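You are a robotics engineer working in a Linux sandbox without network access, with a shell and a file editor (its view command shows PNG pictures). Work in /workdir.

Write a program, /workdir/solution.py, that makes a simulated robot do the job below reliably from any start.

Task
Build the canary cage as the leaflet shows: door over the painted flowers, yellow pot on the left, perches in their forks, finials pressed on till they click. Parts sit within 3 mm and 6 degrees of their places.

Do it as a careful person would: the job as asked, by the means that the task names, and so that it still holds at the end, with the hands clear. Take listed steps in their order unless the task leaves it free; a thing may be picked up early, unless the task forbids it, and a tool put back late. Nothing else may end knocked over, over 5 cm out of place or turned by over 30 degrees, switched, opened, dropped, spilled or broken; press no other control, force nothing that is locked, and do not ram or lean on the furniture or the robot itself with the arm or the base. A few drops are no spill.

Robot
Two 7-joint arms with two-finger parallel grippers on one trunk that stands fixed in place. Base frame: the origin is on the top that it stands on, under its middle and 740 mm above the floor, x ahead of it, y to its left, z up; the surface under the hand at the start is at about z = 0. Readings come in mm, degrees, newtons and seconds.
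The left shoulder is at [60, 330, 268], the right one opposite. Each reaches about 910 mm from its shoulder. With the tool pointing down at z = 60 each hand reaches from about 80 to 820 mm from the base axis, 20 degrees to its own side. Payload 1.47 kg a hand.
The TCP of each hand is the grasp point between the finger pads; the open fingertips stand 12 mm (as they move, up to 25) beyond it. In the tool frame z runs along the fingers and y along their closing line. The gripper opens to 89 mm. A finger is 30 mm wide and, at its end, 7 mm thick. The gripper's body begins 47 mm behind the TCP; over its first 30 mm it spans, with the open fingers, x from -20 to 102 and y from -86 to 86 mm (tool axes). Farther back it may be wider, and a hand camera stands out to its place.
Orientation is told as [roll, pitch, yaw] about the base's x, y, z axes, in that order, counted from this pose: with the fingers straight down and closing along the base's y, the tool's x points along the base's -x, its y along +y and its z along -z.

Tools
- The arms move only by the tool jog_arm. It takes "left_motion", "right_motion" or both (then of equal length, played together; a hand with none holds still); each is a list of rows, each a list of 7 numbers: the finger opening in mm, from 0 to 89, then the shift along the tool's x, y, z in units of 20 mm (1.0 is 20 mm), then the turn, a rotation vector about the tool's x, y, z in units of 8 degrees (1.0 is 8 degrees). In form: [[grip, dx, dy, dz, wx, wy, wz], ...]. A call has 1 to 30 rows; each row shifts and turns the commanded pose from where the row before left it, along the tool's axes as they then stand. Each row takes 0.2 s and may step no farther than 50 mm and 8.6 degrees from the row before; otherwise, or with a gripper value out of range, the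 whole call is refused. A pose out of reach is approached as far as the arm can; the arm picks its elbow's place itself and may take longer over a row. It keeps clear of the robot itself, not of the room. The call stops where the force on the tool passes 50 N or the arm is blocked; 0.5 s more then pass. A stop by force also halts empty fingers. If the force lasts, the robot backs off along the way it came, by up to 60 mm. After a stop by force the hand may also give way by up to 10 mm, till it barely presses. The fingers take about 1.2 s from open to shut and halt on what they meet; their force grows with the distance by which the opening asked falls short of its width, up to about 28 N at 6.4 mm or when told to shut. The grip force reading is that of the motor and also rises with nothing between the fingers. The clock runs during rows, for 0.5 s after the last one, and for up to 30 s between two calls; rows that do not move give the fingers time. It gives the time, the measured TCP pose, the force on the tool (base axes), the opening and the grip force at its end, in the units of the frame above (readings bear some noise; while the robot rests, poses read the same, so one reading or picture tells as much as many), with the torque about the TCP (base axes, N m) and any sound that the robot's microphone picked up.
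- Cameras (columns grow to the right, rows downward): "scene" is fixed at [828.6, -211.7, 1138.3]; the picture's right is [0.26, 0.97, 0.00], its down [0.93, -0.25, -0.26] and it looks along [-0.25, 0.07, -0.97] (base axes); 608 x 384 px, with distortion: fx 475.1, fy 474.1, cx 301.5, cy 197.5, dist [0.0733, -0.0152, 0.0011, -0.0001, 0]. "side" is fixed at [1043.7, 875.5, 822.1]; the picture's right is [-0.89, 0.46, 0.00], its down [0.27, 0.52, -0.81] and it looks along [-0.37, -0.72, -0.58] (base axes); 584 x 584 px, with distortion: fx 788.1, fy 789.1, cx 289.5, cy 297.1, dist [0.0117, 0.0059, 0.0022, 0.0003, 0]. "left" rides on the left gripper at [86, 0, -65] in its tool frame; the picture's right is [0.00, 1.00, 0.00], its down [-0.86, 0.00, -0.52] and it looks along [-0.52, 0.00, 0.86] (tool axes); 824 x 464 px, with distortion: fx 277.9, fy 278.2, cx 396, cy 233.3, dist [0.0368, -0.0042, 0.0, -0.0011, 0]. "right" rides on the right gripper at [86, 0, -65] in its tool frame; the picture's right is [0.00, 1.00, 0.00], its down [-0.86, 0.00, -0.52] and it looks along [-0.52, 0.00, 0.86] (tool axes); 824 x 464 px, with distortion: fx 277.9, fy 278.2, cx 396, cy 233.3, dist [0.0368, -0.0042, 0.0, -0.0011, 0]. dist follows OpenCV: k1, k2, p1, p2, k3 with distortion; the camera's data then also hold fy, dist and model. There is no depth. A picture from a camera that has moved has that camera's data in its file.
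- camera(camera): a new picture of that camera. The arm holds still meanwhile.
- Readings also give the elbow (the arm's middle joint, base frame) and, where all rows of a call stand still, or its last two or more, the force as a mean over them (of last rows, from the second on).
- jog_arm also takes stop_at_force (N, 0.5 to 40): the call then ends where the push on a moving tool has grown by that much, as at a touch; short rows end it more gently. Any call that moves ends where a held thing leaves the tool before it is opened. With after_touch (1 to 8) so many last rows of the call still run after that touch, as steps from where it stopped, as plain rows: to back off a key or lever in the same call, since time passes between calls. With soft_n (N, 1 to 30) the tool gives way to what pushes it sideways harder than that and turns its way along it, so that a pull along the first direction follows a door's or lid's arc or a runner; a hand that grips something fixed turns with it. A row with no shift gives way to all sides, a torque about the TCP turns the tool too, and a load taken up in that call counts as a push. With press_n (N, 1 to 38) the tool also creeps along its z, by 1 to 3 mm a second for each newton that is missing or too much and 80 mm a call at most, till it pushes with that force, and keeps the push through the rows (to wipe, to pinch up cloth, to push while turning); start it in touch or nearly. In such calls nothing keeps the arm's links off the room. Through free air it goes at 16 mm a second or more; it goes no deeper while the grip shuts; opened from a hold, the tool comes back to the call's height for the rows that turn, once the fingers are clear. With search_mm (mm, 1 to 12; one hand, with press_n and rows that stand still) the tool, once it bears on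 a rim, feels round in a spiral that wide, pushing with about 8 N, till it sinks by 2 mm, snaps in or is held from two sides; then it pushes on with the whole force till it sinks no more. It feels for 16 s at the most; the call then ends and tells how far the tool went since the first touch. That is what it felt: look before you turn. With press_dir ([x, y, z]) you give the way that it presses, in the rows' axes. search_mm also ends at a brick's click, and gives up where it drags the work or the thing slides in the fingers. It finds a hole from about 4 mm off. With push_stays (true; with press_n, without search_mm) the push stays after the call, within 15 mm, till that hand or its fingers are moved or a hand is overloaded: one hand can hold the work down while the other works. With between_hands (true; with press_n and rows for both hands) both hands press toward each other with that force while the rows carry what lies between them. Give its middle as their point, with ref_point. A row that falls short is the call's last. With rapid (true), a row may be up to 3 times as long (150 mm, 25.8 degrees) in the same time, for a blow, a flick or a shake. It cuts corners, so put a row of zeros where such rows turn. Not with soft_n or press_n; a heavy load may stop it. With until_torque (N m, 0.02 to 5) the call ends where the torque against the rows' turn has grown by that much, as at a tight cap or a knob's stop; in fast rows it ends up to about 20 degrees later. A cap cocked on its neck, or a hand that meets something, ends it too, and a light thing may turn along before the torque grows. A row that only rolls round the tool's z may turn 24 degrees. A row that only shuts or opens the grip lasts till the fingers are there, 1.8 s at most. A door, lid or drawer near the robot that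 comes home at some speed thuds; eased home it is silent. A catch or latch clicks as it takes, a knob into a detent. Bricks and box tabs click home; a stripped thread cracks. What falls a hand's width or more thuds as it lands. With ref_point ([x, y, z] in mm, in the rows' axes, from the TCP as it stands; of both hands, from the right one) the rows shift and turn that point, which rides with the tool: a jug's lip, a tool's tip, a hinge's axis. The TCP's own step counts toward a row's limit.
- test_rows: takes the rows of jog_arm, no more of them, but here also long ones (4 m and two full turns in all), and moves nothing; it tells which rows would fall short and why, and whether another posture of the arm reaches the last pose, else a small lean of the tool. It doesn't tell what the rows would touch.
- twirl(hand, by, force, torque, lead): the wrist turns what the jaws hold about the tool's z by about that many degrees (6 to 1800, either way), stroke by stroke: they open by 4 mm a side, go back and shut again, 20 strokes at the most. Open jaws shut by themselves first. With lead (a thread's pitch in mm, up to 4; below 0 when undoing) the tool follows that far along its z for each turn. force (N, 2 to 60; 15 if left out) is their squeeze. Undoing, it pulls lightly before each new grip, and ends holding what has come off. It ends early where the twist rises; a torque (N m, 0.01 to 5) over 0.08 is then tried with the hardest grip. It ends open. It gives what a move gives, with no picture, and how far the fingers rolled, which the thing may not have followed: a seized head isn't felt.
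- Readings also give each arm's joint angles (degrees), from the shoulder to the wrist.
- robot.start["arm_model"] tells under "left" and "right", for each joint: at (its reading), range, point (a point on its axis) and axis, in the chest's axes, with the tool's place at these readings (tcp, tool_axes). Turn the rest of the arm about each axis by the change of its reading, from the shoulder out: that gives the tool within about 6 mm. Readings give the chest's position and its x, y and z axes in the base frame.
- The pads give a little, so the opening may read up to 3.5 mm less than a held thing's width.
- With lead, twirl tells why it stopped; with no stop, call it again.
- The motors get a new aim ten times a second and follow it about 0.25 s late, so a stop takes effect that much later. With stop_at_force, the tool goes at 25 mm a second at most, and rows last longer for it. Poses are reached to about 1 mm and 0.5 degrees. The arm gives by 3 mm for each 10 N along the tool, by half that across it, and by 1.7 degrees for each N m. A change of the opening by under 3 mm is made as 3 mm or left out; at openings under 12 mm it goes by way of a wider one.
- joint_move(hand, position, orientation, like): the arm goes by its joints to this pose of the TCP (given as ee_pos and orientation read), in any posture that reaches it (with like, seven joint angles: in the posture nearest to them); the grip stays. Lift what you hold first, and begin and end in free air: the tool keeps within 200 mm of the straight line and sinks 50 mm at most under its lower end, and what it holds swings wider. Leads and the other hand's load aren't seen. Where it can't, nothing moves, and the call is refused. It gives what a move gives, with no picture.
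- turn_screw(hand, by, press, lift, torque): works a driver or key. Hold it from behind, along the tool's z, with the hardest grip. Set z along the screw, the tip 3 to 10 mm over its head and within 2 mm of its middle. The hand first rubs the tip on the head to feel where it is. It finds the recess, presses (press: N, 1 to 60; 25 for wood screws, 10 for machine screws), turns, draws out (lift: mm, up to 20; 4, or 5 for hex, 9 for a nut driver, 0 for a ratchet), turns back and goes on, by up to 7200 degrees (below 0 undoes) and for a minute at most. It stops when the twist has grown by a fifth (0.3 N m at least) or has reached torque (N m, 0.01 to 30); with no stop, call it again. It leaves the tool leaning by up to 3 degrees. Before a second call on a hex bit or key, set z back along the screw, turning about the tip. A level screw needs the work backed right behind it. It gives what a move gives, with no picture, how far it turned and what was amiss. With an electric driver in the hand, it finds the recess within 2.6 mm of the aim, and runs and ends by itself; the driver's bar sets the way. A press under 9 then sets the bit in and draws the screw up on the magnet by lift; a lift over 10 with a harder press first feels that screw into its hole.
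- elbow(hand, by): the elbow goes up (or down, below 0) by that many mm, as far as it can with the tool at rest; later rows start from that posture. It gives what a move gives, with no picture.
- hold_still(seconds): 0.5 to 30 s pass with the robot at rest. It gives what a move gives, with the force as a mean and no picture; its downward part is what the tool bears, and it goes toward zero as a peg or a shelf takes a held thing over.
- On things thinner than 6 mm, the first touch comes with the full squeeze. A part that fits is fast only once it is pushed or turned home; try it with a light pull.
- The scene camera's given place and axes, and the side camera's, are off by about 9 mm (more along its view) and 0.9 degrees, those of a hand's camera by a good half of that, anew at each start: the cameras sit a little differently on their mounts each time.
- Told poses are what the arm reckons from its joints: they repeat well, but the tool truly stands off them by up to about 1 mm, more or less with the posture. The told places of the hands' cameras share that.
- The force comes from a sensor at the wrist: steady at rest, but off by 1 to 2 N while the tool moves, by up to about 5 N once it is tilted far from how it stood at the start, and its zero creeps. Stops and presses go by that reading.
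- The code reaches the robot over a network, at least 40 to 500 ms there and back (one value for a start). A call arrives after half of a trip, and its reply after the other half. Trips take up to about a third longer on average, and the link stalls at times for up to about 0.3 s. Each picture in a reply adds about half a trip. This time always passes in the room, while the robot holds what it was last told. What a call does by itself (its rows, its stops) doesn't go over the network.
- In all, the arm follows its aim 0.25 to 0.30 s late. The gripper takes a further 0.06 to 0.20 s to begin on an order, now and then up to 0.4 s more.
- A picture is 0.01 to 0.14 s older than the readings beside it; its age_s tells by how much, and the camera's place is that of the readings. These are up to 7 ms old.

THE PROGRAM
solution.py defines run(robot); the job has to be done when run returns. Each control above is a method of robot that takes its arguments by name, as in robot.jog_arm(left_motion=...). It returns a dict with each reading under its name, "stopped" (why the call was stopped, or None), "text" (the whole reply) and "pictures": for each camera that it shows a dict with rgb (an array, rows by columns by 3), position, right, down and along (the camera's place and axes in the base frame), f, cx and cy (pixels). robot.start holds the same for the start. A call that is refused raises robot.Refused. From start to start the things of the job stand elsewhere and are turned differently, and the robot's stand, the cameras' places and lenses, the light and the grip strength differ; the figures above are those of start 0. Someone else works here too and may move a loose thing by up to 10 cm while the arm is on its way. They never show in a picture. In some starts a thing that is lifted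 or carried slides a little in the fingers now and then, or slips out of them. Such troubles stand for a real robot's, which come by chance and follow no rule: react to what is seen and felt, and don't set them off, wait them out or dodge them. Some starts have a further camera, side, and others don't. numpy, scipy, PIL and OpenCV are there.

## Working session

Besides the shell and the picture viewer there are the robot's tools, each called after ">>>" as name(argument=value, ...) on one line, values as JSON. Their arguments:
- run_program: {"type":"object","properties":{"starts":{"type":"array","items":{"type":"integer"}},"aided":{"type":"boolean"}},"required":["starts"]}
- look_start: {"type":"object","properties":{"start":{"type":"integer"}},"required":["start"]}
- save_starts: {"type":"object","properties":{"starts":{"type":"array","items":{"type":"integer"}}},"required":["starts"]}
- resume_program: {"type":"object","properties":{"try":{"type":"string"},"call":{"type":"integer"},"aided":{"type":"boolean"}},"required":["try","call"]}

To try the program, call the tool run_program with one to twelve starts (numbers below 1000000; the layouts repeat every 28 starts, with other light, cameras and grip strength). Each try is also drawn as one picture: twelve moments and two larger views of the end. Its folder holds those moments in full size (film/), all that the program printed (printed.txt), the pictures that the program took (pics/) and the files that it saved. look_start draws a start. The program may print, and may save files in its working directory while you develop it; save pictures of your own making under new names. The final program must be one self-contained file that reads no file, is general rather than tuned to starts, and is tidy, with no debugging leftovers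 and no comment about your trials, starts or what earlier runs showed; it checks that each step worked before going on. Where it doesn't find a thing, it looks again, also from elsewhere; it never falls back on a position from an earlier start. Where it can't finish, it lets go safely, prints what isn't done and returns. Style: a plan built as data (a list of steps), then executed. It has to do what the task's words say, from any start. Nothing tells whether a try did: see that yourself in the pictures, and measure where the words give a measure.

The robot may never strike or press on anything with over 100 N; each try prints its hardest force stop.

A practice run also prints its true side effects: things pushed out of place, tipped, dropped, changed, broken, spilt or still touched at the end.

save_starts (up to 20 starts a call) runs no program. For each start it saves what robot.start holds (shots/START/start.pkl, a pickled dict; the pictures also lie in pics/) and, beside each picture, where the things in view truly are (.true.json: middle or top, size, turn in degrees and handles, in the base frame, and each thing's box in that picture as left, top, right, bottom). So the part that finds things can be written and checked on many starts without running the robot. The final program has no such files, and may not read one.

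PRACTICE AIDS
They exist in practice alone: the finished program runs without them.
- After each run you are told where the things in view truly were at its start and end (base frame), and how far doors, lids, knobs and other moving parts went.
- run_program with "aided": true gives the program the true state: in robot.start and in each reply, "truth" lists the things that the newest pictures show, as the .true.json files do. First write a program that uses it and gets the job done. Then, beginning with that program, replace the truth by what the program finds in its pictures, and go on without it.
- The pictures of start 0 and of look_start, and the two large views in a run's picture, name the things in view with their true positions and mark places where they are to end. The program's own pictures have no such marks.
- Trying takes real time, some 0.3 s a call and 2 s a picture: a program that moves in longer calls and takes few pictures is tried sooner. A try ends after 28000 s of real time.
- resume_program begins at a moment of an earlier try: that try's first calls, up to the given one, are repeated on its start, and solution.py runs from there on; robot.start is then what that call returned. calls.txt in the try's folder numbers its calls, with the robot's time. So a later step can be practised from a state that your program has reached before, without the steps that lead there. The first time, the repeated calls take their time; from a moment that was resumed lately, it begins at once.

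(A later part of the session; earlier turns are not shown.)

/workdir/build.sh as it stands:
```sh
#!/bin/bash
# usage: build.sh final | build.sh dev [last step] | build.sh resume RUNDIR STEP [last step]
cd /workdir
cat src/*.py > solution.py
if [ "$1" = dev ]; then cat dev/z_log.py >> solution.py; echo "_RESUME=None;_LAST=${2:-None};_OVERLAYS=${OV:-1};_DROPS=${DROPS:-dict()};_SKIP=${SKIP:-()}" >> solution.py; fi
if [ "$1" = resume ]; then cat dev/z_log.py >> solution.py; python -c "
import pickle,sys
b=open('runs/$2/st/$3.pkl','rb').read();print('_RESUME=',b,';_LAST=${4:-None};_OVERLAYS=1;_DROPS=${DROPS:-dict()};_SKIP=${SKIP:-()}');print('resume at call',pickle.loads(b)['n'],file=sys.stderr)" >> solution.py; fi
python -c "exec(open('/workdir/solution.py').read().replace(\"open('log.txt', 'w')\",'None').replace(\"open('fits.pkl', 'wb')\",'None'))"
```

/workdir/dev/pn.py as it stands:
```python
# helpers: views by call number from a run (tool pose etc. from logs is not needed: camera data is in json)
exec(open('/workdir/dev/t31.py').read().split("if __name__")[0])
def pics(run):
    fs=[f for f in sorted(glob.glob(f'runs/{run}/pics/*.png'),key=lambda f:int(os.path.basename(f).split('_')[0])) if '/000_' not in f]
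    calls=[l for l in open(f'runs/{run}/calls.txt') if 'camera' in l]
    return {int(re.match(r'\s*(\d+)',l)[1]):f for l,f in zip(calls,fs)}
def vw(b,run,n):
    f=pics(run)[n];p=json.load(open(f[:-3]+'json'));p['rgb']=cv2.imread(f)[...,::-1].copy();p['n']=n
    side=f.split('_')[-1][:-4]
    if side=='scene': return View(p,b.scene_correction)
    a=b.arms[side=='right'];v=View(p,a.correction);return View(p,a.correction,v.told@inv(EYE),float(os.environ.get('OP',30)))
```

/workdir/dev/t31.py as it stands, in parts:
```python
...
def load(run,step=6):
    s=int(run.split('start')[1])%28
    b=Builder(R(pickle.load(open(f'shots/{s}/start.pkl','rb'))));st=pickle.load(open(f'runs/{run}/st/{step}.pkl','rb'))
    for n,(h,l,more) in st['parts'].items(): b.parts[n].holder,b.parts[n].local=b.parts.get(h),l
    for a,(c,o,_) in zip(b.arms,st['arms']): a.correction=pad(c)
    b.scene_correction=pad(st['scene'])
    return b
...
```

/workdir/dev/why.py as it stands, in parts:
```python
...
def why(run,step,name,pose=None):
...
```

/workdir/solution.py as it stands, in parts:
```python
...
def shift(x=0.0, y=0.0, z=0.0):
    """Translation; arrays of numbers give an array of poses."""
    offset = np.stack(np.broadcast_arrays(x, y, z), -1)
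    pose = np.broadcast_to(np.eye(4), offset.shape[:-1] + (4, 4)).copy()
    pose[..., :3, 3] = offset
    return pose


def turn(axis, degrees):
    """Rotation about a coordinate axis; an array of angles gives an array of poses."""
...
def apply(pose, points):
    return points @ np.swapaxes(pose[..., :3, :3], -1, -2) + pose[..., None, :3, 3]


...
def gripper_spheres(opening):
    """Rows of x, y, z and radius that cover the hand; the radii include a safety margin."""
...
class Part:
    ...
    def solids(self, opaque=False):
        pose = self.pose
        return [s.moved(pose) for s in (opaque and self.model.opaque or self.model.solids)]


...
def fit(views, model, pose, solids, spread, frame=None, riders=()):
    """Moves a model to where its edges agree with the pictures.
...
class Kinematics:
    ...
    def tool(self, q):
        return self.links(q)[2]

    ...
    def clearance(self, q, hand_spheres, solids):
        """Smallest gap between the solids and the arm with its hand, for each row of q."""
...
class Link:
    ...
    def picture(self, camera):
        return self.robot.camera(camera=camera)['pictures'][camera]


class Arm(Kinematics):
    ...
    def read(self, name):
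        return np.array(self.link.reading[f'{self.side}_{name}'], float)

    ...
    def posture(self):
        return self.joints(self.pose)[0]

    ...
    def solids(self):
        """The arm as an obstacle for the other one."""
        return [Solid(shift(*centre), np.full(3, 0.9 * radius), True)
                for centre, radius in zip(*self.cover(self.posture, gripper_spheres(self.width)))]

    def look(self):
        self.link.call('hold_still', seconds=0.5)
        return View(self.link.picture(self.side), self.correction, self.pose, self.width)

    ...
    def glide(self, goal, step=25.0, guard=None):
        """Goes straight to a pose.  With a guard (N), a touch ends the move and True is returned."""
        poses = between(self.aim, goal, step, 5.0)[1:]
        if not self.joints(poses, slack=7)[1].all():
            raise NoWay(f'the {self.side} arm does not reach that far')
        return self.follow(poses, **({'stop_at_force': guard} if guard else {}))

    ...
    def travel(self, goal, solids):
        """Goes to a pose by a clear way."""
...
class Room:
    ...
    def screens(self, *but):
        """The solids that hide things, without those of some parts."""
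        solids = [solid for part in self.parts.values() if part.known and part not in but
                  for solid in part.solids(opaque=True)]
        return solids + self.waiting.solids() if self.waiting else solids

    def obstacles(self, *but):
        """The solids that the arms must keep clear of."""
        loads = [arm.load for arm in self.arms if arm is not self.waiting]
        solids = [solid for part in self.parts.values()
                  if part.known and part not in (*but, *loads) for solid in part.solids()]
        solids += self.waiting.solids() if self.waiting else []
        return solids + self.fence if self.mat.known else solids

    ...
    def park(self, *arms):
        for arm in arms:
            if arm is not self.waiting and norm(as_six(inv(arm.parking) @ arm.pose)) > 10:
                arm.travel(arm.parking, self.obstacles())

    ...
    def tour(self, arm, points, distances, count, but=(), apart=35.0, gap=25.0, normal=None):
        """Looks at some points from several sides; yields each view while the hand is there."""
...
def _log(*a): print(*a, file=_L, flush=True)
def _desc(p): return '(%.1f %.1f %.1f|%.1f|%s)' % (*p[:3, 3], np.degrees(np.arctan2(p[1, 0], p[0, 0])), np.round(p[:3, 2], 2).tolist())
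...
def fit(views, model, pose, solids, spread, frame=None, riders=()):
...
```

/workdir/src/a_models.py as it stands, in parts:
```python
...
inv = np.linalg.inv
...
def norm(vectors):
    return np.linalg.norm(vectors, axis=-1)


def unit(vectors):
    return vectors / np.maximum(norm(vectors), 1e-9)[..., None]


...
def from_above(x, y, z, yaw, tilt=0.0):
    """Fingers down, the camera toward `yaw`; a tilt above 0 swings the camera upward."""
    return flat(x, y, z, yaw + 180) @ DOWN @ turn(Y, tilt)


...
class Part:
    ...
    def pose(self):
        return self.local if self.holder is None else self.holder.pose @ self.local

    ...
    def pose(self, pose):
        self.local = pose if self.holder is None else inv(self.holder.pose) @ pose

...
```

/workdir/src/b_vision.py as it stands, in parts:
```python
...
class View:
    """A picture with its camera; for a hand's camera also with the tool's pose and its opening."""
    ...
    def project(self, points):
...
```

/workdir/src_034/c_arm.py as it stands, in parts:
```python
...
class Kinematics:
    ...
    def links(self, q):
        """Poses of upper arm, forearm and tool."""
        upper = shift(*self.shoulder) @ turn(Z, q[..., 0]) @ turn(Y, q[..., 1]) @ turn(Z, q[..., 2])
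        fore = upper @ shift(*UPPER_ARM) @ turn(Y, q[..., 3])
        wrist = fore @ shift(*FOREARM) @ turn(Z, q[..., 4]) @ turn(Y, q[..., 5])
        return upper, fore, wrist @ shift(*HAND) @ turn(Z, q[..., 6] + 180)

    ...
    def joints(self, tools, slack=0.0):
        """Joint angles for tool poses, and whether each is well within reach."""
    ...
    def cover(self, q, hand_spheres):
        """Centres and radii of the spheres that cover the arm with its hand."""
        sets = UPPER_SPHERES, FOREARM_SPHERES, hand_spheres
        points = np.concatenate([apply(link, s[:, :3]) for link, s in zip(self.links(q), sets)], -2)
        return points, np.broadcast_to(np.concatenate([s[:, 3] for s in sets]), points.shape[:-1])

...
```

```bash
cd /workdir; cat dev/z_log.py; grep -l "blocked" runs/*/log.txt runs/*/calls.txt runs/*/printed.txt 2>/dev/null | head -20
```

```text
# ======================= dev only =======================
import sys as _sys, time as _time, pickle as _pickle, os as _os, traceback as _tb
np.set_printoptions(precision=1, suppress=True, linewidth=200)
_L = open('log.txt', 'w'); _S = {'n': 0, 'pic': 0, 'b': None, 'ov': 0}
_FITS = open('fits.pkl', 'wb')
def _log(*a): print(*a, file=_L, flush=True)
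def _desc(p): return '(%.1f %.1f %.1f|%.1f|%s)' % (*p[:3, 3], np.degrees(np.arctan2(p[1, 0], p[0, 0])), np.round(p[:3, 2], 2).tolist())
def _name(model):
    for p in _S['b'].parts.values():
        if p.model.sheet is model: return 'foot'
        if p.model is model: return p.name.split()[0] if model in () or p.name[-1].isdigit() else p.name
    return '?'
_call = Link.call
def _c(self, control, **k):
    _S['n'] += 1
    r = _call(self, control, **k)
    side = k.get('hand') or ('left' if 'left_motion' in k else 'right' if 'right_motion' in k else None)
    if side:
        n = len(k.get(side + '_motion', []))
        opt = {a: b for a, b in k.items() if a in ('stop_at_force', 'press_n', 'search_mm', 'soft_n')}
        snd = [l[:120] for l in r['text'].split('\n') if 'heard' in l]
        if 'press_n' in k: open('press.txt', 'a').write(r['text'] + '\n\n')
        _log('   #%d t%.0f %s %s%s %s w%.1f F%s j3=%.0f' % (_S['n'], r['time'], control[:3], side[0], n or '', np.array(r[side + '_ee_pos']), r[side + '_grip_width'], np.array(r[side + '_contact_force']), r[side + '_joint angles'][2]), opt or '', r['stopped'] or '', snd or '')
    return r
Link.call = _c
def _p(self, camera):
    _S['n'] += 1; _S['pic'] += 1
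    r = self.robot.camera(camera=camera); _S['truth'] = r.get('truth')
    pic = r['pictures'][camera]; pic['n'] = _S['n']; pic['k'] = _S['pic']
    return pic
Link.picture = _p
def _truth(model, pose):
    T = _S.get('truth'); T = T.get('things') if isinstance(T, dict) else T
    if not T: return ''
    P = np.vstack([apply(s.pose, grid(*[(-h, h) for h in s.half])) for s in model.solids]); c = apply(pose, ((P.min(0) + P.max(0)) / 2)[None])[0]
    t = min(T, key=lambda t: norm(t['centre'] - c))
    return 'T%s t%s' % (t['centre'] - c, t['tilt']) if norm(t['centre'] - c) < 30 else ''
_vi = View.__init__
def _v(self, picture, correction, *a): _vi(self, picture, correction, *a); self.cast = correction[9:].copy()
View.__init__ = _v
_fit = fit
def fit(views, model, pose, solids, spread, frame=None, riders=()):
    t = _time.process_time(); r = _fit(views, model, pose, solids, spread, frame, riders)
    who = _sys._getframe(1).f_code.co_name; up = _sys._getframe(2).f_code.co_name
    if who[0] == '<': who, up = up, _sys._getframe(3).f_code.co_name
    if who == 'measure': who, up = (up, _sys._getframe(4).f_code.co_name)
    if who == 'measure_load': who += str(_sys._getframe(1).f_locals.get('slide', [0])[0])
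    if who not in ('scored', 'calibrate') or 'self' in _sys._getframe(1).f_locals:
        fr = shift(*apply(pose, model.middle[None])[0]) if frame is None else frame
        _log('  fit %s<%s %s pics%s sup %.2f n%d d%s -> %s %.1fs' % (who, up, _name(model), [v.picture['n'] for v in views], r.support, r.count, as_six(inv(fr) @ r.pose @ inv(pose) @ fr), _desc(r.pose), _time.process_time() - t), _truth(model, r.pose))
        _pickle.dump(dict(who=who, up=up, name=_name(model), pose=pose, solids=[(s.pose, s.half, s.round) for s in solids], spread=spread, frame=frame, riders=[(_name(m), l) for m, l in riders], views=[(v.picture['n'], v.picture['k'], np.r_[v.correction, getattr(v, 'cast', (0, 0))], v.tool, getattr(v, 'opening', 89)) for v in views], out=r.pose, sup=r.support), _FITS); _FITS.flush()
        if _OVERLAYS and views:
            _S['ov'] += 1; v = views[-1]; im = cv2.resize(v.picture['rgb'][..., ::-1], None, fx=2, fy=2, interpolation=cv2.INTER_CUBIC); us = []
            for m, l in [(model, np.eye(4)), *riders]:
                E = Edges(v, m, r.pose @ l, solids).scan(4); o, w = E.match(.6); us += list(E.pixels)
                for u, ww in zip(E.pixels, w): cv2.circle(im, tuple(int(round(((a + .5) * 2 - .5) * 8)) for a in u), 8, (255, 0, 255) if ww > .4 else (0, 255, 255), -1, cv2.LINE_AA, 3)
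            if us:
                lo = np.maximum(np.min(us, 0) * 2 - 70, 0).astype(int); hi = (np.max(us, 0) * 2 + 70).astype(int); im = im[lo[1]:hi[1], lo[0]:hi[0]]
            _os.makedirs('ov', exist_ok=True); cv2.imwrite('ov/%04d_%s_%s.jpg' % (v.picture['n'], who, _name(model).replace(' ', '')), im)
    return r
_rec = recognise
def recognise(views, model, solids, near, radius, *a, **k):
    t = _time.process_time(); r = _rec(views, model, solids, near, radius, *a, **k)
    _log('  recognise %s pics%s r%d' % (_name(model), [v.picture['n'] for v in views], radius), *['%.2f/%.2f/%d%s' % (s, f.support, f.count, _desc(f.pose)) for s, f in r[:3]], '%.1fs' % (_time.process_time() - t))
    return r
_cal = calibrate
def calibrate(*a):
    r = _cal(*a); _log('  calibrate', np.round(r[0], 2).tolist(), _desc(r[1]), '%.2f' % r[2]); return r
_cc = colour_cast
def colour_cast(*a):
    r = _cc(*a); _log('  cast', np.round(r, 2).tolist()); return r
_flo = flower_contrast
def flower_contrast(*a):
    r = _flo(*a); _log('  flowers', r); return r
_pl = plan_leg
def plan_leg(arms, part, *a, **k):
    t = _time.process_time(); r = _pl(arms, part, *a, **k)
    first = r
    while True:
        _log(' LEG', part.name, r and '%s %s c%.1f at%s z%s %s>%s' % (r.arm.side, 'relay' if r.relay else 'final' if r.seat.final else 'rest', r.cost, r.grasp.tool[:3, 3], np.round(r.grasp.tool[:3, 2], 2).tolist(), _desc(r.source), _desc(r.goal)), '%.1fs' % (_time.process_time() - t))
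        r = r and r.relay
        if not r: return first
_rng = np.random.default_rng()
_tk = Builder.take
def _take(self, part, leg):
    _tk(self, part, leg)
    kind = part.name.split()[-1] if not part.name[-1].isdigit() else part.name.split()[-2]
    n = _S.setdefault('drops', {})
    if _rng.random() < _DROPS.get(kind, 0) and n.get(kind, 0) < 2 and part.name not in n and part is not self.base:
        n[kind] = n.get(kind, 0) + 1; n[part.name] = 1
        _S['drop'] = _rng.integers(1, 14)
_fo = Arm.follow
def _follow(self, poses, **o):
    if self.load is not None and _S.get('drop') and not o and len(poses) > 1 and norm((poses[-1] - self.aim)[:3, 3]) > 20:
        if _S['drop'] <= len(poses):
            k = _S.pop('drop'); _fo(self, poses[:k]); load, op = self.load, self.opening
            _log(' !! DEV DROP', load.name, _desc(load.pose)); self.load = None
            self.grip(self.width + 5); self.load = load; self.grip(op)
            return _fo(self, poses[k:])
        _S['drop'] -= len(poses)
    return _fo(self, poses, **o)
Builder.take = _take; Arm.follow = _follow
_lo = Builder.lower
def _lower(self, *a): _S.pop('drop', None); return _lo(self, *a)
Builder.lower = _lower
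_ti = Trouble.__init__
def _t(self, *a): _ti(self, *a); _log(' !!', type(self).__name__, *a)
Trouble.__init__ = _t
def _wrap(name):
    f = getattr(Builder, name)
    def g(self, *a, **k):
        _log(' >', name); r = f(self, *a, **k)
        if r is not None: _log(' <', name, r)
        return r
    setattr(Builder, name, g)
for _n in ('take', 'put', 'lower', 'sits_right', 'locate', 'recover', 'verify', 'find_again', 'hand_over', 'set_down', 'look_across', 'aim'):
    if hasattr(Builder, _n): _wrap(_n)
def _state(b):
    nm = lambda h: None if h is None else getattr(h, 'name', None) or h.side
    return dict(parts={n: (nm(p.holder), p.local, {k: v for k, v in vars(p).items() if k not in ('name', 'model', 'holder', 'local')}) for n, p in b.parts.items()}, arms=[(a.correction, a.opening, a.shoulder) for a in b.arms], scene=b.scene_correction, n=_S['n'])
def run(robot):
    first = 0
    if _RESUME:
        st = _pickle.loads(_RESUME); first = st['index']; _S['n'] = st['n']
        robot.start.setdefault('arm_model', {s: {'point': [a[2] - robot.start['chest position']]} for s, a in zip(('left', 'right'), st['arms'])})
    b = _S['b'] = Builder(robot); plan = make_plan(b)
    if _RESUME:
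        for n, (h, l, more) in st['parts'].items(): b.parts[n].holder, b.parts[n].local = b.parts.get(h), l; vars(b.parts[n]).update(more)
        for a, (c, o, _) in zip(b.arms, st['arms']): a.correction, a.opening = np.r_[c, 0, 0][:11], o
        b.scene_correction = np.r_[st["scene"], 0, 0][:11]
    t0 = _time.time(); _os.makedirs('st', exist_ok=True)
    for index, (text, action, arguments) in list(enumerate(plan))[first:_LAST]:
        if index in _SKIP: continue
        _log('== %d %s  call %d  real %.0f' % (index, text, _S['n'], _time.time() - t0))
        _pickle.dump({**_state(b), 'index': index}, open('st/%d.pkl' % index, 'wb'))
        try: action(*arguments)
        except Trouble as trouble:
            print('Stopped at', text, ':', trouble); _log('== 99 stand down call 0 real 0'); b.stand_down(); return
        except Exception:
            _log(_tb.format_exc()); print('CRASH', text, _tb.format_exc()[-300:]); return
    print('built', _S['n'], 'calls', round(_time.time() - t0), 's')
runs/023_start3/log.txt
runs/024_start26/log.txt
runs/004_start4/printed.txt
runs/007_start4/printed.txt
runs/008_start4/printed.txt
runs/024_start26/printed.txt
```

View /workdir/start0/pics/000_side.png

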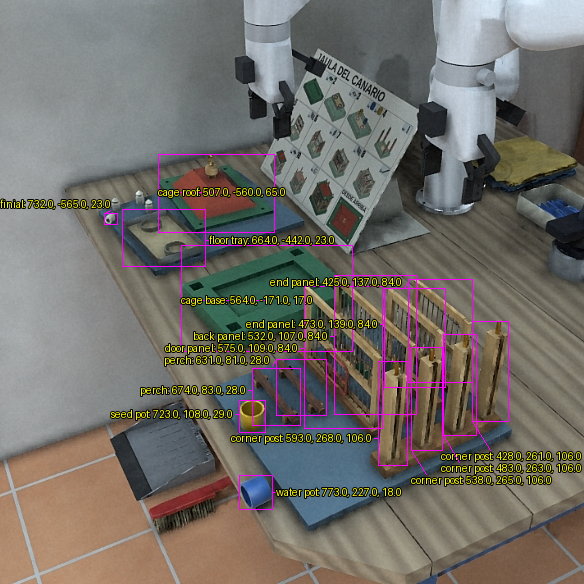

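```bash
cd /workdir; grep -B3 -A1 "blocked" runs/023_start3/log.txt runs/024_start26/log.txt | cut -c1-260 | head -30; grep -h -B1 "blocked" runs/00[478]_start4/printed.txt | cut -c1-400 | head -12; python - <<'E'
import json
for s in (8,13,26,4):
    for t in json.load(open(f'/workdir/shots/{s}/pics/000_scene.true.json')) if False else []: pass
import glob
print(glob.glob('/workdir/shots/8/*'), glob.glob('/workdir/shots/8/pics/*'))
E
```

```text
runs/023_start3/log.txt-   #744 t1282 jog r3 [652.2 -80.6 270.2] w0.0 F[0.4 0.9 1.1] j3=1   
runs/023_start3/log.txt-   #745 t1283 joi r [663.1 -76.2 256.6] w0.0 F[-0.1  0.8  0.6] j3=1   
runs/023_start3/log.txt-   #746 t1287 jog r13 [663.9 -75.7 235.7] w0.0 F[-0.1  0.4  5.7] j3=1 {'stop_at_force': 6.0}  
runs/023_start3/log.txt:   #747 t1290 jog r12 [659.8 -77.2 234.2] w0.0 F[0.5 0.4 3.4] j3=1 {'press_n': 38.0} stopped in row 12 (right hand): the arm was blocked; the commanded pose is now the measured one ['heard: snap']
runs/023_start3/log.txt-   #748 t1292 jog r6 [673.1 -71.8 274.8] w0.0 F[-0.1  1.1  0.8] j3=1   
--
runs/024_start26/log.txt- > take
runs/024_start26/log.txt-   #737 t1272 joi r [ 658.7 -539.8   93.9] w0.0 F[0.3 0.6 1.9] j3=-0   
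runs/024_start26/log.txt-   #738 t1275 joi r [ 646.9 -552.9   92.5] w0.0 F[0.  0.9 2.4] j3=1   
runs/024_start26/log.txt:   #739 t1278 joi r [ 659.  -563.6  124.5] w0.0 F[-0.4  2.1  3. ] j3=3  stopped (right hand): the arm was blocked (hand on something outside); the commanded pose is now the measured one 
runs/024_start26/log.txt: !! Trouble the right arm was stopped: stopped (right hand): the arm was blocked (hand on something outside); the commanded pose is now the measured one
runs/024_start26/log.txt- > recover
--
runs/024_start26/log.txt- LEG finial 1 right final c7.2 at[20.3 -0.  20.1] z[-0.5, 0.0, -0.87] (680.2 -529.9 22.4|58.0|[-0.53, -0.85, 0.0])>(483.7 -123.5 183.3|131.2|[-0.0, 0.0, 1.0]) 1.5s
runs/024_start26/log.txt- > take
runs/024_start26/log.txt-   #746 t1290 joi r [ 625.9 -545.8   73.6] w0.0 F[0.3 0.4 1.6] j3=1   
runs/024_start26/log.txt:   #747 t1292 joi r [ 639.9 -569.5   99.3] w0.0 F[-0.1  1.5  3. ] j3=1  stopped (right hand): the arm was blocked; the commanded pose is now the measured one 
runs/024_start26/log.txt: !! Trouble the right arm was stopped: stopped (right hand): the arm was blocked; the commanded pose is now the measured one
runs/024_start26/log.txt- > recover
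--
runs/024_start26/log.txt- LEG finial 1 right final c7.1 at[20.3 -0.  20.1] z[-0.5, 0.0, -0.87] (680.3 -530.0 22.8|58.1|[-0.53, -0.85, 0.01])>(483.7 -123.5 183.3|131.2|[-0.0, 0.0, 1.0]) 1.3s
runs/024_start26/log.txt- > take
runs/024_start26/log.txt-   #754 t1306 joi r [ 625.2 -546.9   73.7] w0.0 F[0.1 0.3 1.8] j3=1   
runs/024_start26/log.txt:   #755 t1307 joi r [ 654.2 -563.2  119.1] w0.0 F[-0.2  2.   2.5] j3=2  stopped (right hand): the arm was blocked (hand on something outside); the commanded pose is now the measured one 
runs/024_start26/log.txt: !! Trouble the right arm was stopped: stopped (right hand): the arm was blocked (hand on something outside); the commanded pose is now the measured one
runs/024_start26/log.txt- > recover
--
runs/024_start26/log.txt- LEG finial 1 right final c7.3 at[20.3 -0.  20.1] z[-0.5, 0.0, -0.87] (680.4 -529.9 22.7|58.2|[-0.53, -0.85, 0.0])>(483.7 -123.5 183.3|131.2|[-0.0, 0.0, 1.0]) 1.5s
runs/024_start26/log.txt- > take
runs/024_start26/log.txt-   #762 t1321 joi r [ 625.4 -546.4   73.2] w0.0 F[0.1 0.5 1.5] j3=1   
taken dict_keys(['stopped', 'text', 'taken', 'truth', 'pictures'])
right go [ 520. -380.  330.] [ 0.  0. 90.] -> [ 519.7 -378.1  339. ] [-0.8, -1.6, 42.9] j [128.6, -90.2, -38.0, 96.4, -83.8, 140.1, -175.5] F [0.0, 0.7, -0.2] w 88.7 stopped in row 8 (right hand): the arm was blocked (upper arm on something outside); the commanded pose is now the measured one t 4.2 []
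right go [ 520. -380.  330.] [  0.   0. 179.] -> [ 518.6 -381.   341.8] [-1.4, -1.6, 42.6] j [129.6, -90.8, -36.4, 96.4, -85.2, 141.8, -175.3] F [0.0, 0.1, -0.1] w 88.7 stopped in row 2 (right hand): the arm was blocked (upper arm on something outside); the commanded pose is now the measured one t 5.3 []
right go [ 450. -400.  230.] [  0. -25. 180.] -> [ 513.2 -382.5  353. ] [-2.0, -1.9, 42.5] j [131.1, -90.7, -33.9, 96.1, -86.0, 144.2, -174.7] F [-0.2, 0.5, -0.6] w 88.7 stopped in row 2 (right hand): the arm was blocked (upper arm on something outside); the commanded pose is now the measured one t 7.2 []
right go [ 390. -300.  200.] [  0. -25. 180.] -> [ 512.  -382.4  354.6] [-2.3, -1.9, 42.6] j [131.5, -90.9, -33.2, 96.3, -86.6, 144.9, -174.7] F [0.1, 0.0, 0.1] w 88.7 stopped in row 2 (right hand): the arm was blocked (upper arm on something outside); the commanded pose is now the measured one t 8.6 []
--
go [ 600. -400.  250.] r [599.6, -400.4, 249.0] [0.0, -0.1, -179.8] F [-0.1, 0.2, -0.5] T [-0.04, -0.01, 0.02] w 34.8 0.2 t 144.5 
go [ 748.5 -552.    90. ] r [729.6, -540.3, 116.5] [0.0, -0.2, -179.9] F [-0.1, 0.3, -0.1] T [-0.07, 0.0, 0.02] w 34.8 0.0 t 147.8 stopped in row 7 (right hand): the arm was blocked (upper arm on something outside); the commanded pose is now the measured one
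  cam right [ 817.3 -540.   181.3] 0.04
go [ 748.5 -552.    27. ] r [732.6, -547.5, 84.5] [0.1, 0.1, -179.8] F [0.0, 0.3, -0.4] T [-0.05, 0.01, 0.03] w 34.8 0.1 t 151.0 stopped in row 7 (right hand): the arm was blocked (upper arm on something outside); the commanded pose is now the measured one
--
  cam right [ 819.9 -547.5  149.6] 0.031
['/workdir/shots/8/start.pkl', '/workdir/shots/8/pics'] ['/workdir/shots/8/pics/000_scene.png', '/workdir/shots/8/pics/000_left.json', '/workdir/shots/8/pics/000_left.png', '/workdir/shots/8/pics/000_side.true.json', '/workdir/shots/8/pics/000_scene.json', '/workdir/shots/8/pics/000_scene.true.json', '/workdir/shots/8/pics/000_right.true.json', '/workdir/shots/8/pics/000_right.png', '/workdir/shots/8/pics/000_left.true.json', '/workdir/shots/8/pics/000_side.json', '/workdir/shots/8/pics/000_right.json', '/workdir/shots/8/pics/000_side.png']
```

```bash
cd /workdir; ./build.sh resume 034_start64 4; cat >> solution.py <<'E'

def make_plan(b):
    def probe():
        L, R = b.arms; lf = b.parts['leaflet']
        b.park(L, R)
        slope = shift(z=3.5) @ turn(X, 61.2)
        top = apply(lf.pose @ slope, np.array([[-210, 303, 0], [210, 303, 0]]))
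        corner = top[top[:, 1].argmax()]
        _log('leaflet', _desc(lf.pose), top)
        views = list(b.tour(L, (corner - (0, 60, 60))[None], (330, 400), 2, [lf], normal=np.array([.5, .86, 0])))
        f = fit(views, lf.model, lf.pose, b.screens(lf), (6, 6, 1, .3, .3, 2)); _log('refit', f.support, _desc(f.pose))
        _log('top', apply(f.pose @ slope, np.array([[-210, 303, 0], [210, 303, 0]])))
        b.waiting = L
        q = np.array([-28, 38, 0, 72, 0, 60, 0.])
        R.travel(R.tool(q), b.obstacles())
        ref = None
        for j2 in np.arange(44, 60, 1.0):
            qq = q.copy(); qq[1] = j2; qq[3] = 72 - (j2 - 38) * 1.0
            try: R.glide(R.tool(qq), 3)
            except Trouble as e: _log('STOP', e); stop = True
            else: stop = False
            im = L.look().picture['rgb'].astype(float)
            _log('PROBE', j2, R.read('joint angles'), 'post', R.posture, 'clear', R.clearance(R.posture[None], R.spheres, lf.solids()))
            if stop: break
        R.glide(R.tool(q), 5)
    return [('', None, ())] * 4 + [('probe', probe, ())]
E
python - <<'E'
exec(open('/workdir/dev/why.py').read())
b=load('034_start64',4);R=b.arms[1]
for j2 in (38,44,52,59):
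    q=np.array([-28,j2,0,72-(j2-38),0,60,0.]);print(R.tool(q)[:3,3],R.tool(q)[:3,2].round(2),R.clearance(q[None],gripper_spheres(89),b.parts['leaflet'].solids()),R.clearance(q[None],gripper_spheres(89),b.obstacles(b.parts['leaflet'])))
E
```

```text
[ 667.2  -653.01  192.5 ] [ 0.15 -0.08 -0.98] [12.52] [17.05]
[ 684.46 -662.18  168.23] [ 0.15 -0.08 -0.98] [3.57] [8.14]
[ 703.8  -672.47  132.95] [ 0.15 -0.08 -0.98] [-8.88] [-1.85]
[ 717.03 -679.5    99.84] [ 0.15 -0.08 -0.98] [-24.71] [-8.68]resume at call 56
```

```bash
cd /workdir; python - <<'E'
exec(open('/workdir/dev/why.py').read())
b=load('034_start64',4);R=b.arms[1]
for j2 in (34,44,52,60):
    q=np.array([-24,j2,0,86-(j2-34)*1.0,0,50,0.]);print(R.tool(q)[:3,3],R.tool(q)[:3,2].round(2),R.clearance(q[None],gripper_spheres(20),b.parts['leaflet'].solids()),R.clearance(q[None],gripper_spheres(20),b.obstacles(b.parts['leaflet'])))
E
sed -i 's/q = np.array(\[-28, 38, 0, 72, 0, 60, 0.\])/R.grip(20); q = np.array([-24, 34, 0, 86, 0, 50, 0.])/; s/qq\[3\] = 72 - (j2 - 38) \* 1.0/qq[3] = 86 - (j2 - 34)/; s/np.arange(44, 60, 1.0)/np.arange(44, 61, 1.0)/' solution.py
```

```text
[ 663.24 -598.72  147.66] [ 0.16 -0.07 -0.98] [17.37] [119.97]
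[ 694.23 -612.52  108.41] [ 0.16 -0.07 -0.98] [2.44] [80.72]
[ 714.25 -621.44   73.13] [ 0.16 -0.07 -0.98] [-9.84] [45.44]
[ 729.58 -628.26   35.15] [ 0.16 -0.07 -0.98] [-26.46] [5.05]
```

>>> resume_program(try="034_start64", call=56)

```text
start 64: the program ran to its end; ended at 197 s after 53 calls; force stops 0; side effects: none; picture: runs/036_start64/film.png
truly, at the start (base frame, mm): cage base middle [491.0, -177.0, 17.0], turned 95.0 degrees; floor tray middle [678.0, -417.0, 23.0], turned 90.0 degrees; cage roof middle [498.0, -465.0, 65.0], turned 90.0 degrees; corner post middle [437.0, 257.0, 106.0], turned 92.0 degrees; corner post middle [492.0, 258.0, 106.0], turned 92.0 degrees; corner post middle [547.0, 260.0, 106.0], turned 92.0 degrees; corner post middle [602.0, 261.0, 106.0], turned 92.0 degrees; door panel middle [582.0, 103.0, 84.0], turned 92.0 degrees; back panel middle [539.0, 102.0, 84.0], turned -88.0 degrees; end panel middle [481.0, 135.0, 84.0], turned 92.0 degrees; end panel middle [433.0, 134.0, 84.0], turned 92.0 degrees; perch middle [637.0, 74.0, 28.0], turned 92.0 degrees; perch middle [680.0, 76.0, 28.0], turned 92.0 degrees; seed pot middle [677.0, 199.0, 29.0], turned 46.0 degrees; water pot middle [744.0, 272.0, 29.0], turned -2.0 degrees; finial middle [705.0, -540.0, 29.0], turned 90.0 degrees
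truly, at the end (base frame, mm): cage base middle [491.0, -177.0, 17.0], turned 95.0 degrees; floor tray middle [678.0, -417.0, 23.0], turned 90.0 degrees; cage roof middle [498.0, -465.0, 65.0], turned 90.0 degrees; corner post middle [437.0, 257.0, 106.0], turned 92.0 degrees; corner post middle [492.0, 258.0, 106.0], turned 92.0 degrees; corner post middle [547.0, 260.0, 106.0], turned 92.0 degrees; corner post middle [602.0, 261.0, 106.0], turned 92.0 degrees; door panel middle [582.0, 103.0, 84.0], turned 92.0 degrees; back panel middle [539.0, 102.0, 84.0], turned -88.0 degrees; end panel middle [481.0, 135.0, 84.0], turned 92.0 degrees; end panel middle [433.0, 134.0, 84.0], turned 92.0 degrees; perch middle [637.0, 74.0, 28.0], turned 92.0 degrees; perch middle [680.0, 76.0, 28.0], turned 92.0 degrees; seed pot middle [677.0, 199.0, 29.0], turned 46.0 degrees; water pot middle [744.0, 272.0, 29.0], turned -2.0 degrees; finial middle [705.0, -540.0, 29.0], turned 90.0 degrees
built 109 calls 62 s
```

```bash
cd /workdir; grep -E "PROBE|STOP|leaflet|refit|top|\[" runs/036_start64/log.txt | grep -v "#" | cut -c1-220; ls runs/036_start64/pics | tail -22
```

```text
leaflet (316.9 -394.8 -0.7|89.6|[0.01, -0.0, 1.0]) [[ 170.8 -604.   268.8]
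 [ 173.8 -184.   269.3]]
  fit probe<run leaflet pics[62, 65] sup 0.59 n232 d[-3.6 -3.5 -0.  -0.4 -1.2 -0. ] -> (316.2 -399.2 1.3|89.5|[-0.02, 0.01, 1.0]) 0.1s 
refit 0.585572255188997 (316.2 -399.2 1.3|89.5|[-0.02, 0.01, 1.0])
top [[ 164.1 -606.7  268.9]
 [ 167.4 -186.7  266.9]]
PROBE 44.0 [-23.3  43.9  -1.   76.3   1.   49.8  -0.7] post [-24.   43.9  -0.   76.2   0.   49.8  -0.1] clear [2.6]
PROBE 45.0 [-23.3  45.1  -1.   75.    1.   49.8  -0.6] post [-24.   45.1  -0.   75.    0.   49.8  -0.1] clear [0.7]
PROBE 46.0 [-23.3  46.   -1.   74.1   1.   49.8  -0.6] post [-24.   46.   -0.   74.1   0.   49.8  -0.1] clear [-0.7]
PROBE 47.0 [-23.4  46.9  -1.   73.1   1.   49.9  -0.7] post [-24.   47.   -0.   73.1   0.   49.9  -0.1] clear [-2.1]
PROBE 48.0 [-23.4  48.   -1.   72.    1.   49.9  -0.7] post [-24.   48.1  -0.   71.9   0.   49.9  -0.1] clear [-3.8]
PROBE 49.0 [-23.3  49.   -1.   71.    1.   49.9  -0.6] post [-24.   48.9  -0.   71.1   0.   49.9  -0.1] clear [-5.2]
PROBE 50.0 [-23.4  50.   -1.   70.    1.   49.9  -0.7] post [-24.   50.   -0.   70.    0.   49.9  -0.1] clear [-6.8]
PROBE 51.0 [-23.4  51.   -1.   69.    1.   49.9  -0.6] post [-24.   51.   -0.   68.9   0.   50.   -0.1] clear [-8.4]
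PROBE 52.0 [-23.4  52.   -1.   68.    1.1  49.9  -0.7] post [-24.   52.1  -0.   67.9   0.   49.9  -0.1] clear [-10.]
PROBE 53.0 [-23.4  52.9  -1.   66.9   1.1  49.9  -0.7] post [-24.   52.9  -0.   67.1   0.   49.8  -0.2] clear [-11.2]
PROBE 54.0 [-23.4  53.9  -1.   65.9   1.1  49.9  -0.7] post [-24.   53.9  -0.   66.    0.   49.8  -0.2] clear [-13.1]
PROBE 55.0 [-23.4  54.8  -1.   65.1   1.1  49.8  -0.7] post [-24.   54.7  -0.   65.2   0.   49.7  -0.2] clear [-14.9]
 !! Trouble the right arm was stopped: stopped in row 2 (right hand): the arm was blocked (upper arm on something outside); the commanded pose is now the measured one
STOP the right arm was stopped: stopped in row 2 (right hand): the arm was blocked (upper arm on something outside); the commanded pose is now the measured one
PROBE 56.0 [-23.3  54.6  -1.   64.8   1.1  49.8  -0.7] post [-24.   54.5  -0.   64.9   0.   49.7  -0.2] clear [-14.5]
100_left.json
100_left.png
103_left.json
103_left.png
106_left.json
106_left.png
110_left.json
110_left.png
113_left.json
113_left.png
116_left.json
116_left.png
120_left.json
120_left.png
123_left.json
123_left.png
126_left.json
126_left.png
130_left.json
130_left.png
133_left.json
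133_left.png
```

```bash
cd /workdir; cat > /tmp/t.py <<'E'
exec(open('/workdir/dev/why.py').read())
b=load('034_start64',4);R=b.arms[1];L=b.arms[0]
ims=[]
for f,q in (('runs/036_start64/pics/133_left',[-23.3,54.6,-1,64.8,1,50,0]),):
    p=json.load(open(f+'.json'));p['rgb']=cv2.imread(f+'.png')[...,::-1].copy();v=View(p,L.correction)
    im=cv2.resize(p['rgb'][...,::-1],None,fx=2,fy=2,interpolation=cv2.INTER_CUBIC)
    P,r=R.cover(np.array(q,float),gripper_spheres(20))
    eye=v.told[:3,3]
    for c,rr in list(zip(P,r))[:6]:
        d=unit(c-eye);a=unit(np.cross(d,(0,0,1)));e=np.cross(d,a);t=np.linspace(0,6.283,60)[:,None];k=rr/norm(c-eye)
        pts=c-d*rr*k+rr*np.sqrt(1-k*k)*(np.cos(t)*a+np.sin(t)*e)
        u=v.project(pts);u=u[0] if isinstance(u,tuple) else u
        cv2.polylines(im,[(u*2).astype(np.int32)],True,(0,0,255),1,cv2.LINE_AA)
    cv2.imwrite('v/a.png',im)
for run in ('028_start32',):
    b=load(run,4);R=b.arms[1];print(b.parts['leaflet'].pose[:3,3])
    for t in ((729.6,-540.3,116.5),):
        q=R.joints(from_above(*t,0))[0];print(q,R.clearance(q[None],gripper_spheres(20),b.parts['leaflet'].solids()))
E
python /tmp/t.py
```

```text
Traceback (most recent call last):
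  File "/tmp/t.py", line 16, in <module>
    b=load(run,4);R=b.arms[1];print(b.parts['leaflet'].pose[:3,3])
  File "<string>", line 7, in load
TypeError: 'Arm' object is not callable
```

View /workdir/v/a.png

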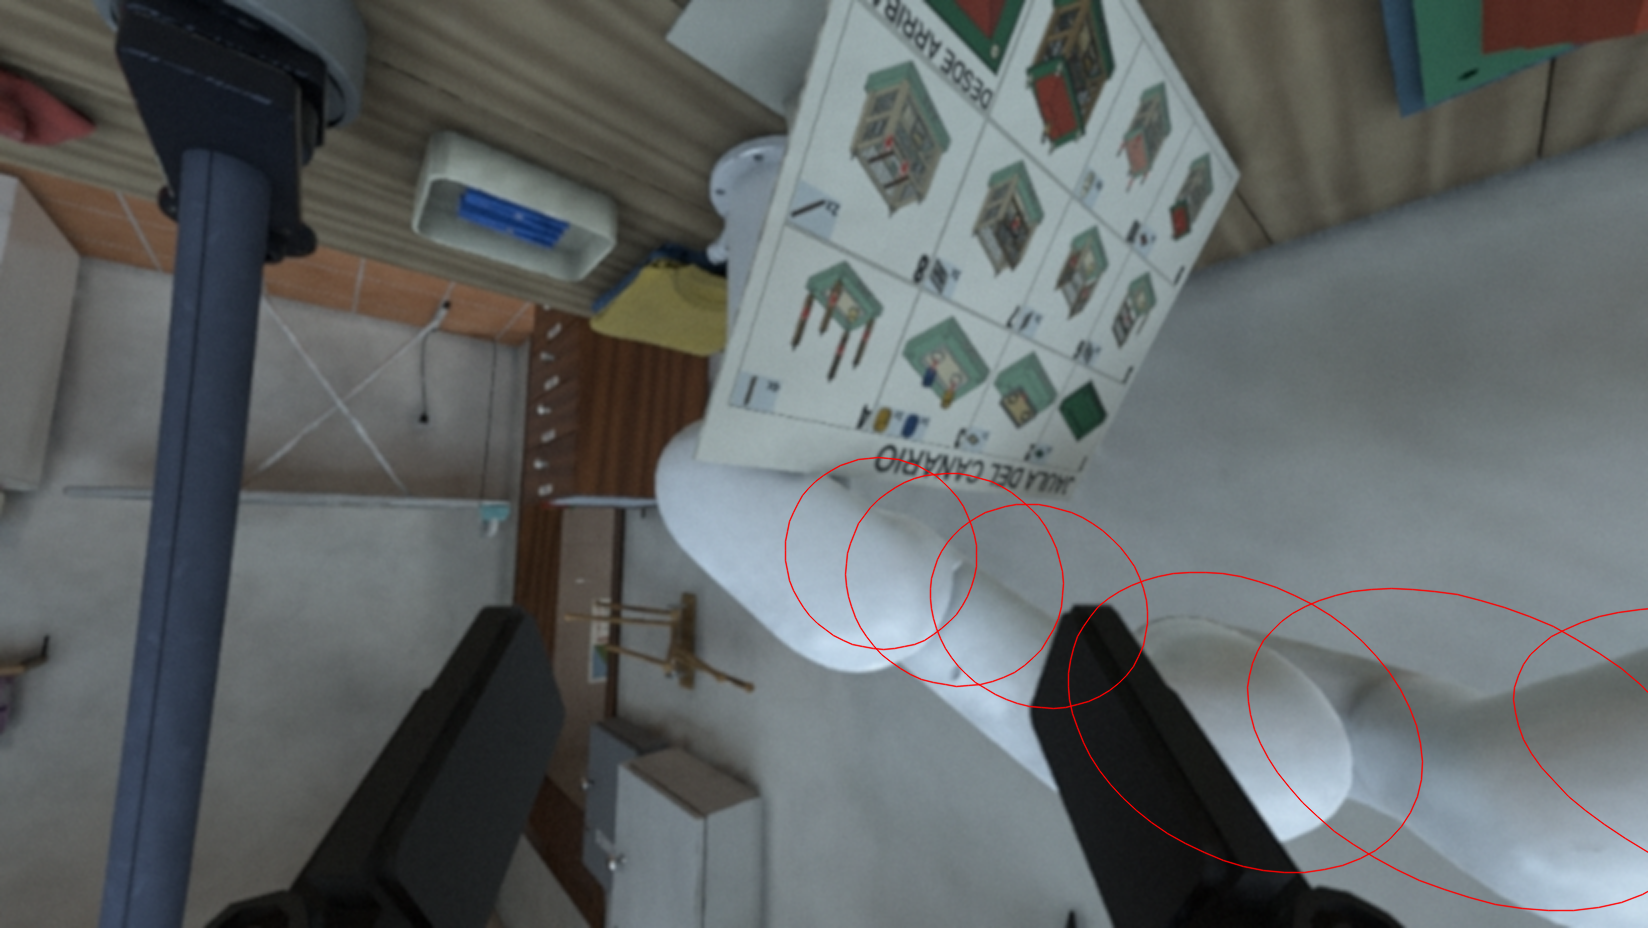

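```bash
cd /workdir; cat > /tmp/t.py <<'E'
exec(open('/workdir/dev/why.py').read())
slope = shift(z=3.5) @ turn(X, 61.2)
def rel(b,q):
    A=b.arms[1];top=apply(b.parts['leaflet'].pose@slope,np.c_[np.linspace(-210,210,421),np.full(421,303),np.zeros(421)])
    u=apply(inv(A.links(q)[0]),top);i=np.hypot(u[:,0],u[:,1]).argmin()
    print(q.round(1),'top',top[[0,-1]].round().tolist(),'in link',u[i].round(),np.hypot(*u[i,:2]).round(),'model',A.clearance(q[None],gripper_spheres(20),b.parts['leaflet'].solids()))
b=load('028_start32',4);rel(b,b.arms[1].joints(from_above(729.6,-540.3,116.5,0))[0]);rel(b,b.arms[1].joints(from_above(732.6,-547.5,84.5,0))[0])
b=load('034_start64',4);rel(b,np.array([-24,54.6,0,65,0,50,0]))
b=load('024_start26',4)
for s in range(28):
    t=json.load(open(f'shots/{s}/pics/000_scene.true.json'));t=t['things'] if isinstance(t,dict) else t
    if s==0: print([x['name'] for x in t])
for f in sorted(glob.glob('runs/0[23][48]_*/st/6.pkl')):
    try:b=load(f.split('/')[1],6)
    except: continue
    if '024' in f: continue
    top=apply(b.parts['leaflet'].pose@slope,np.array([[-210,303,0],[210,303,0]]));print(f.split('/')[1],top[:,:2].round().tolist())
E
python /tmp/t.py
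```

```text
[-17.4  57.4  -0.   48.3   0.   74.3 -17.4] top [[215.0, -616.0, 269.0], [200.0, -196.0, 269.0]] in link [ 79.  15. 125.] 80.0 model [-16.37]
[-17.9  60.8  -0.   47.5   0.   71.7 -17.9] top [[215.0, -616.0, 269.0], [200.0, -196.0, 269.0]] in link [ 72.  12. 131.] 73.0 model [-24.48]
[-24.   54.6   0.   65.    0.   50.    0. ] top [[171.0, -604.0, 269.0], [174.0, -184.0, 269.0]] in link [66. 17. 95.] 68.0 model [-14.69]
['cage base', 'floor tray', 'cage roof', 'corner post', 'corner post', 'corner post', 'corner post', 'door panel', 'back panel', 'end panel', 'end panel', 'perch', 'perch', 'seed pot', 'water pot', 'finial']
028_start31 [[187.0, -601.0], [207.0, -181.0]]
028_start32 [[215.0, -616.0], [200.0, -196.0]]
028_start37 [[195.0, -597.0], [193.0, -177.0]]
028_start38 [[186.0, -633.0], [200.0, -213.0]]
028_start43 [[211.0, -625.0], [190.0, -206.0]]
028_start46 [[203.0, -614.0], [202.0, -194.0]]
028_start47 [[216.0, -644.0], [227.0, -224.0]]
028_start49 [[206.0, -618.0], [164.0, -200.0]]
028_start50 [[187.0, -646.0], [203.0, -226.0]]
028_start55 [[186.0, -612.0], [218.0, -193.0]]
028_start61 [[207.0, -618.0], [188.0, -198.0]]
034_start56 [[202.0, -655.0], [210.0, -235.0]]
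034_start57 [[557.0, -609.0], [280.0, -293.0]]
034_start58 [[185.0, -609.0], [180.0, -189.0]]
034_start62 [[206.0, -609.0], [232.0, -190.0]]
034_start63 [[204.0, -621.0], [189.0, -201.0]]
034_start64 [[171.0, -604.0], [174.0, -184.0]]
034_start67 [[213.0, -605.0], [161.0, -188.0]]
034_start68 [[203.0, -646.0], [176.0, -227.0]]
034_start69 [[181.0, -602.0], [213.0, -183.0]]
034_start70 [[232.0, -628.0], [185.0, -210.0]]
034_start72 [[222.0, -601.0], [216.0, -181.0]]
034_start73 [[171.0, -634.0], [200.0, -215.0]]
```

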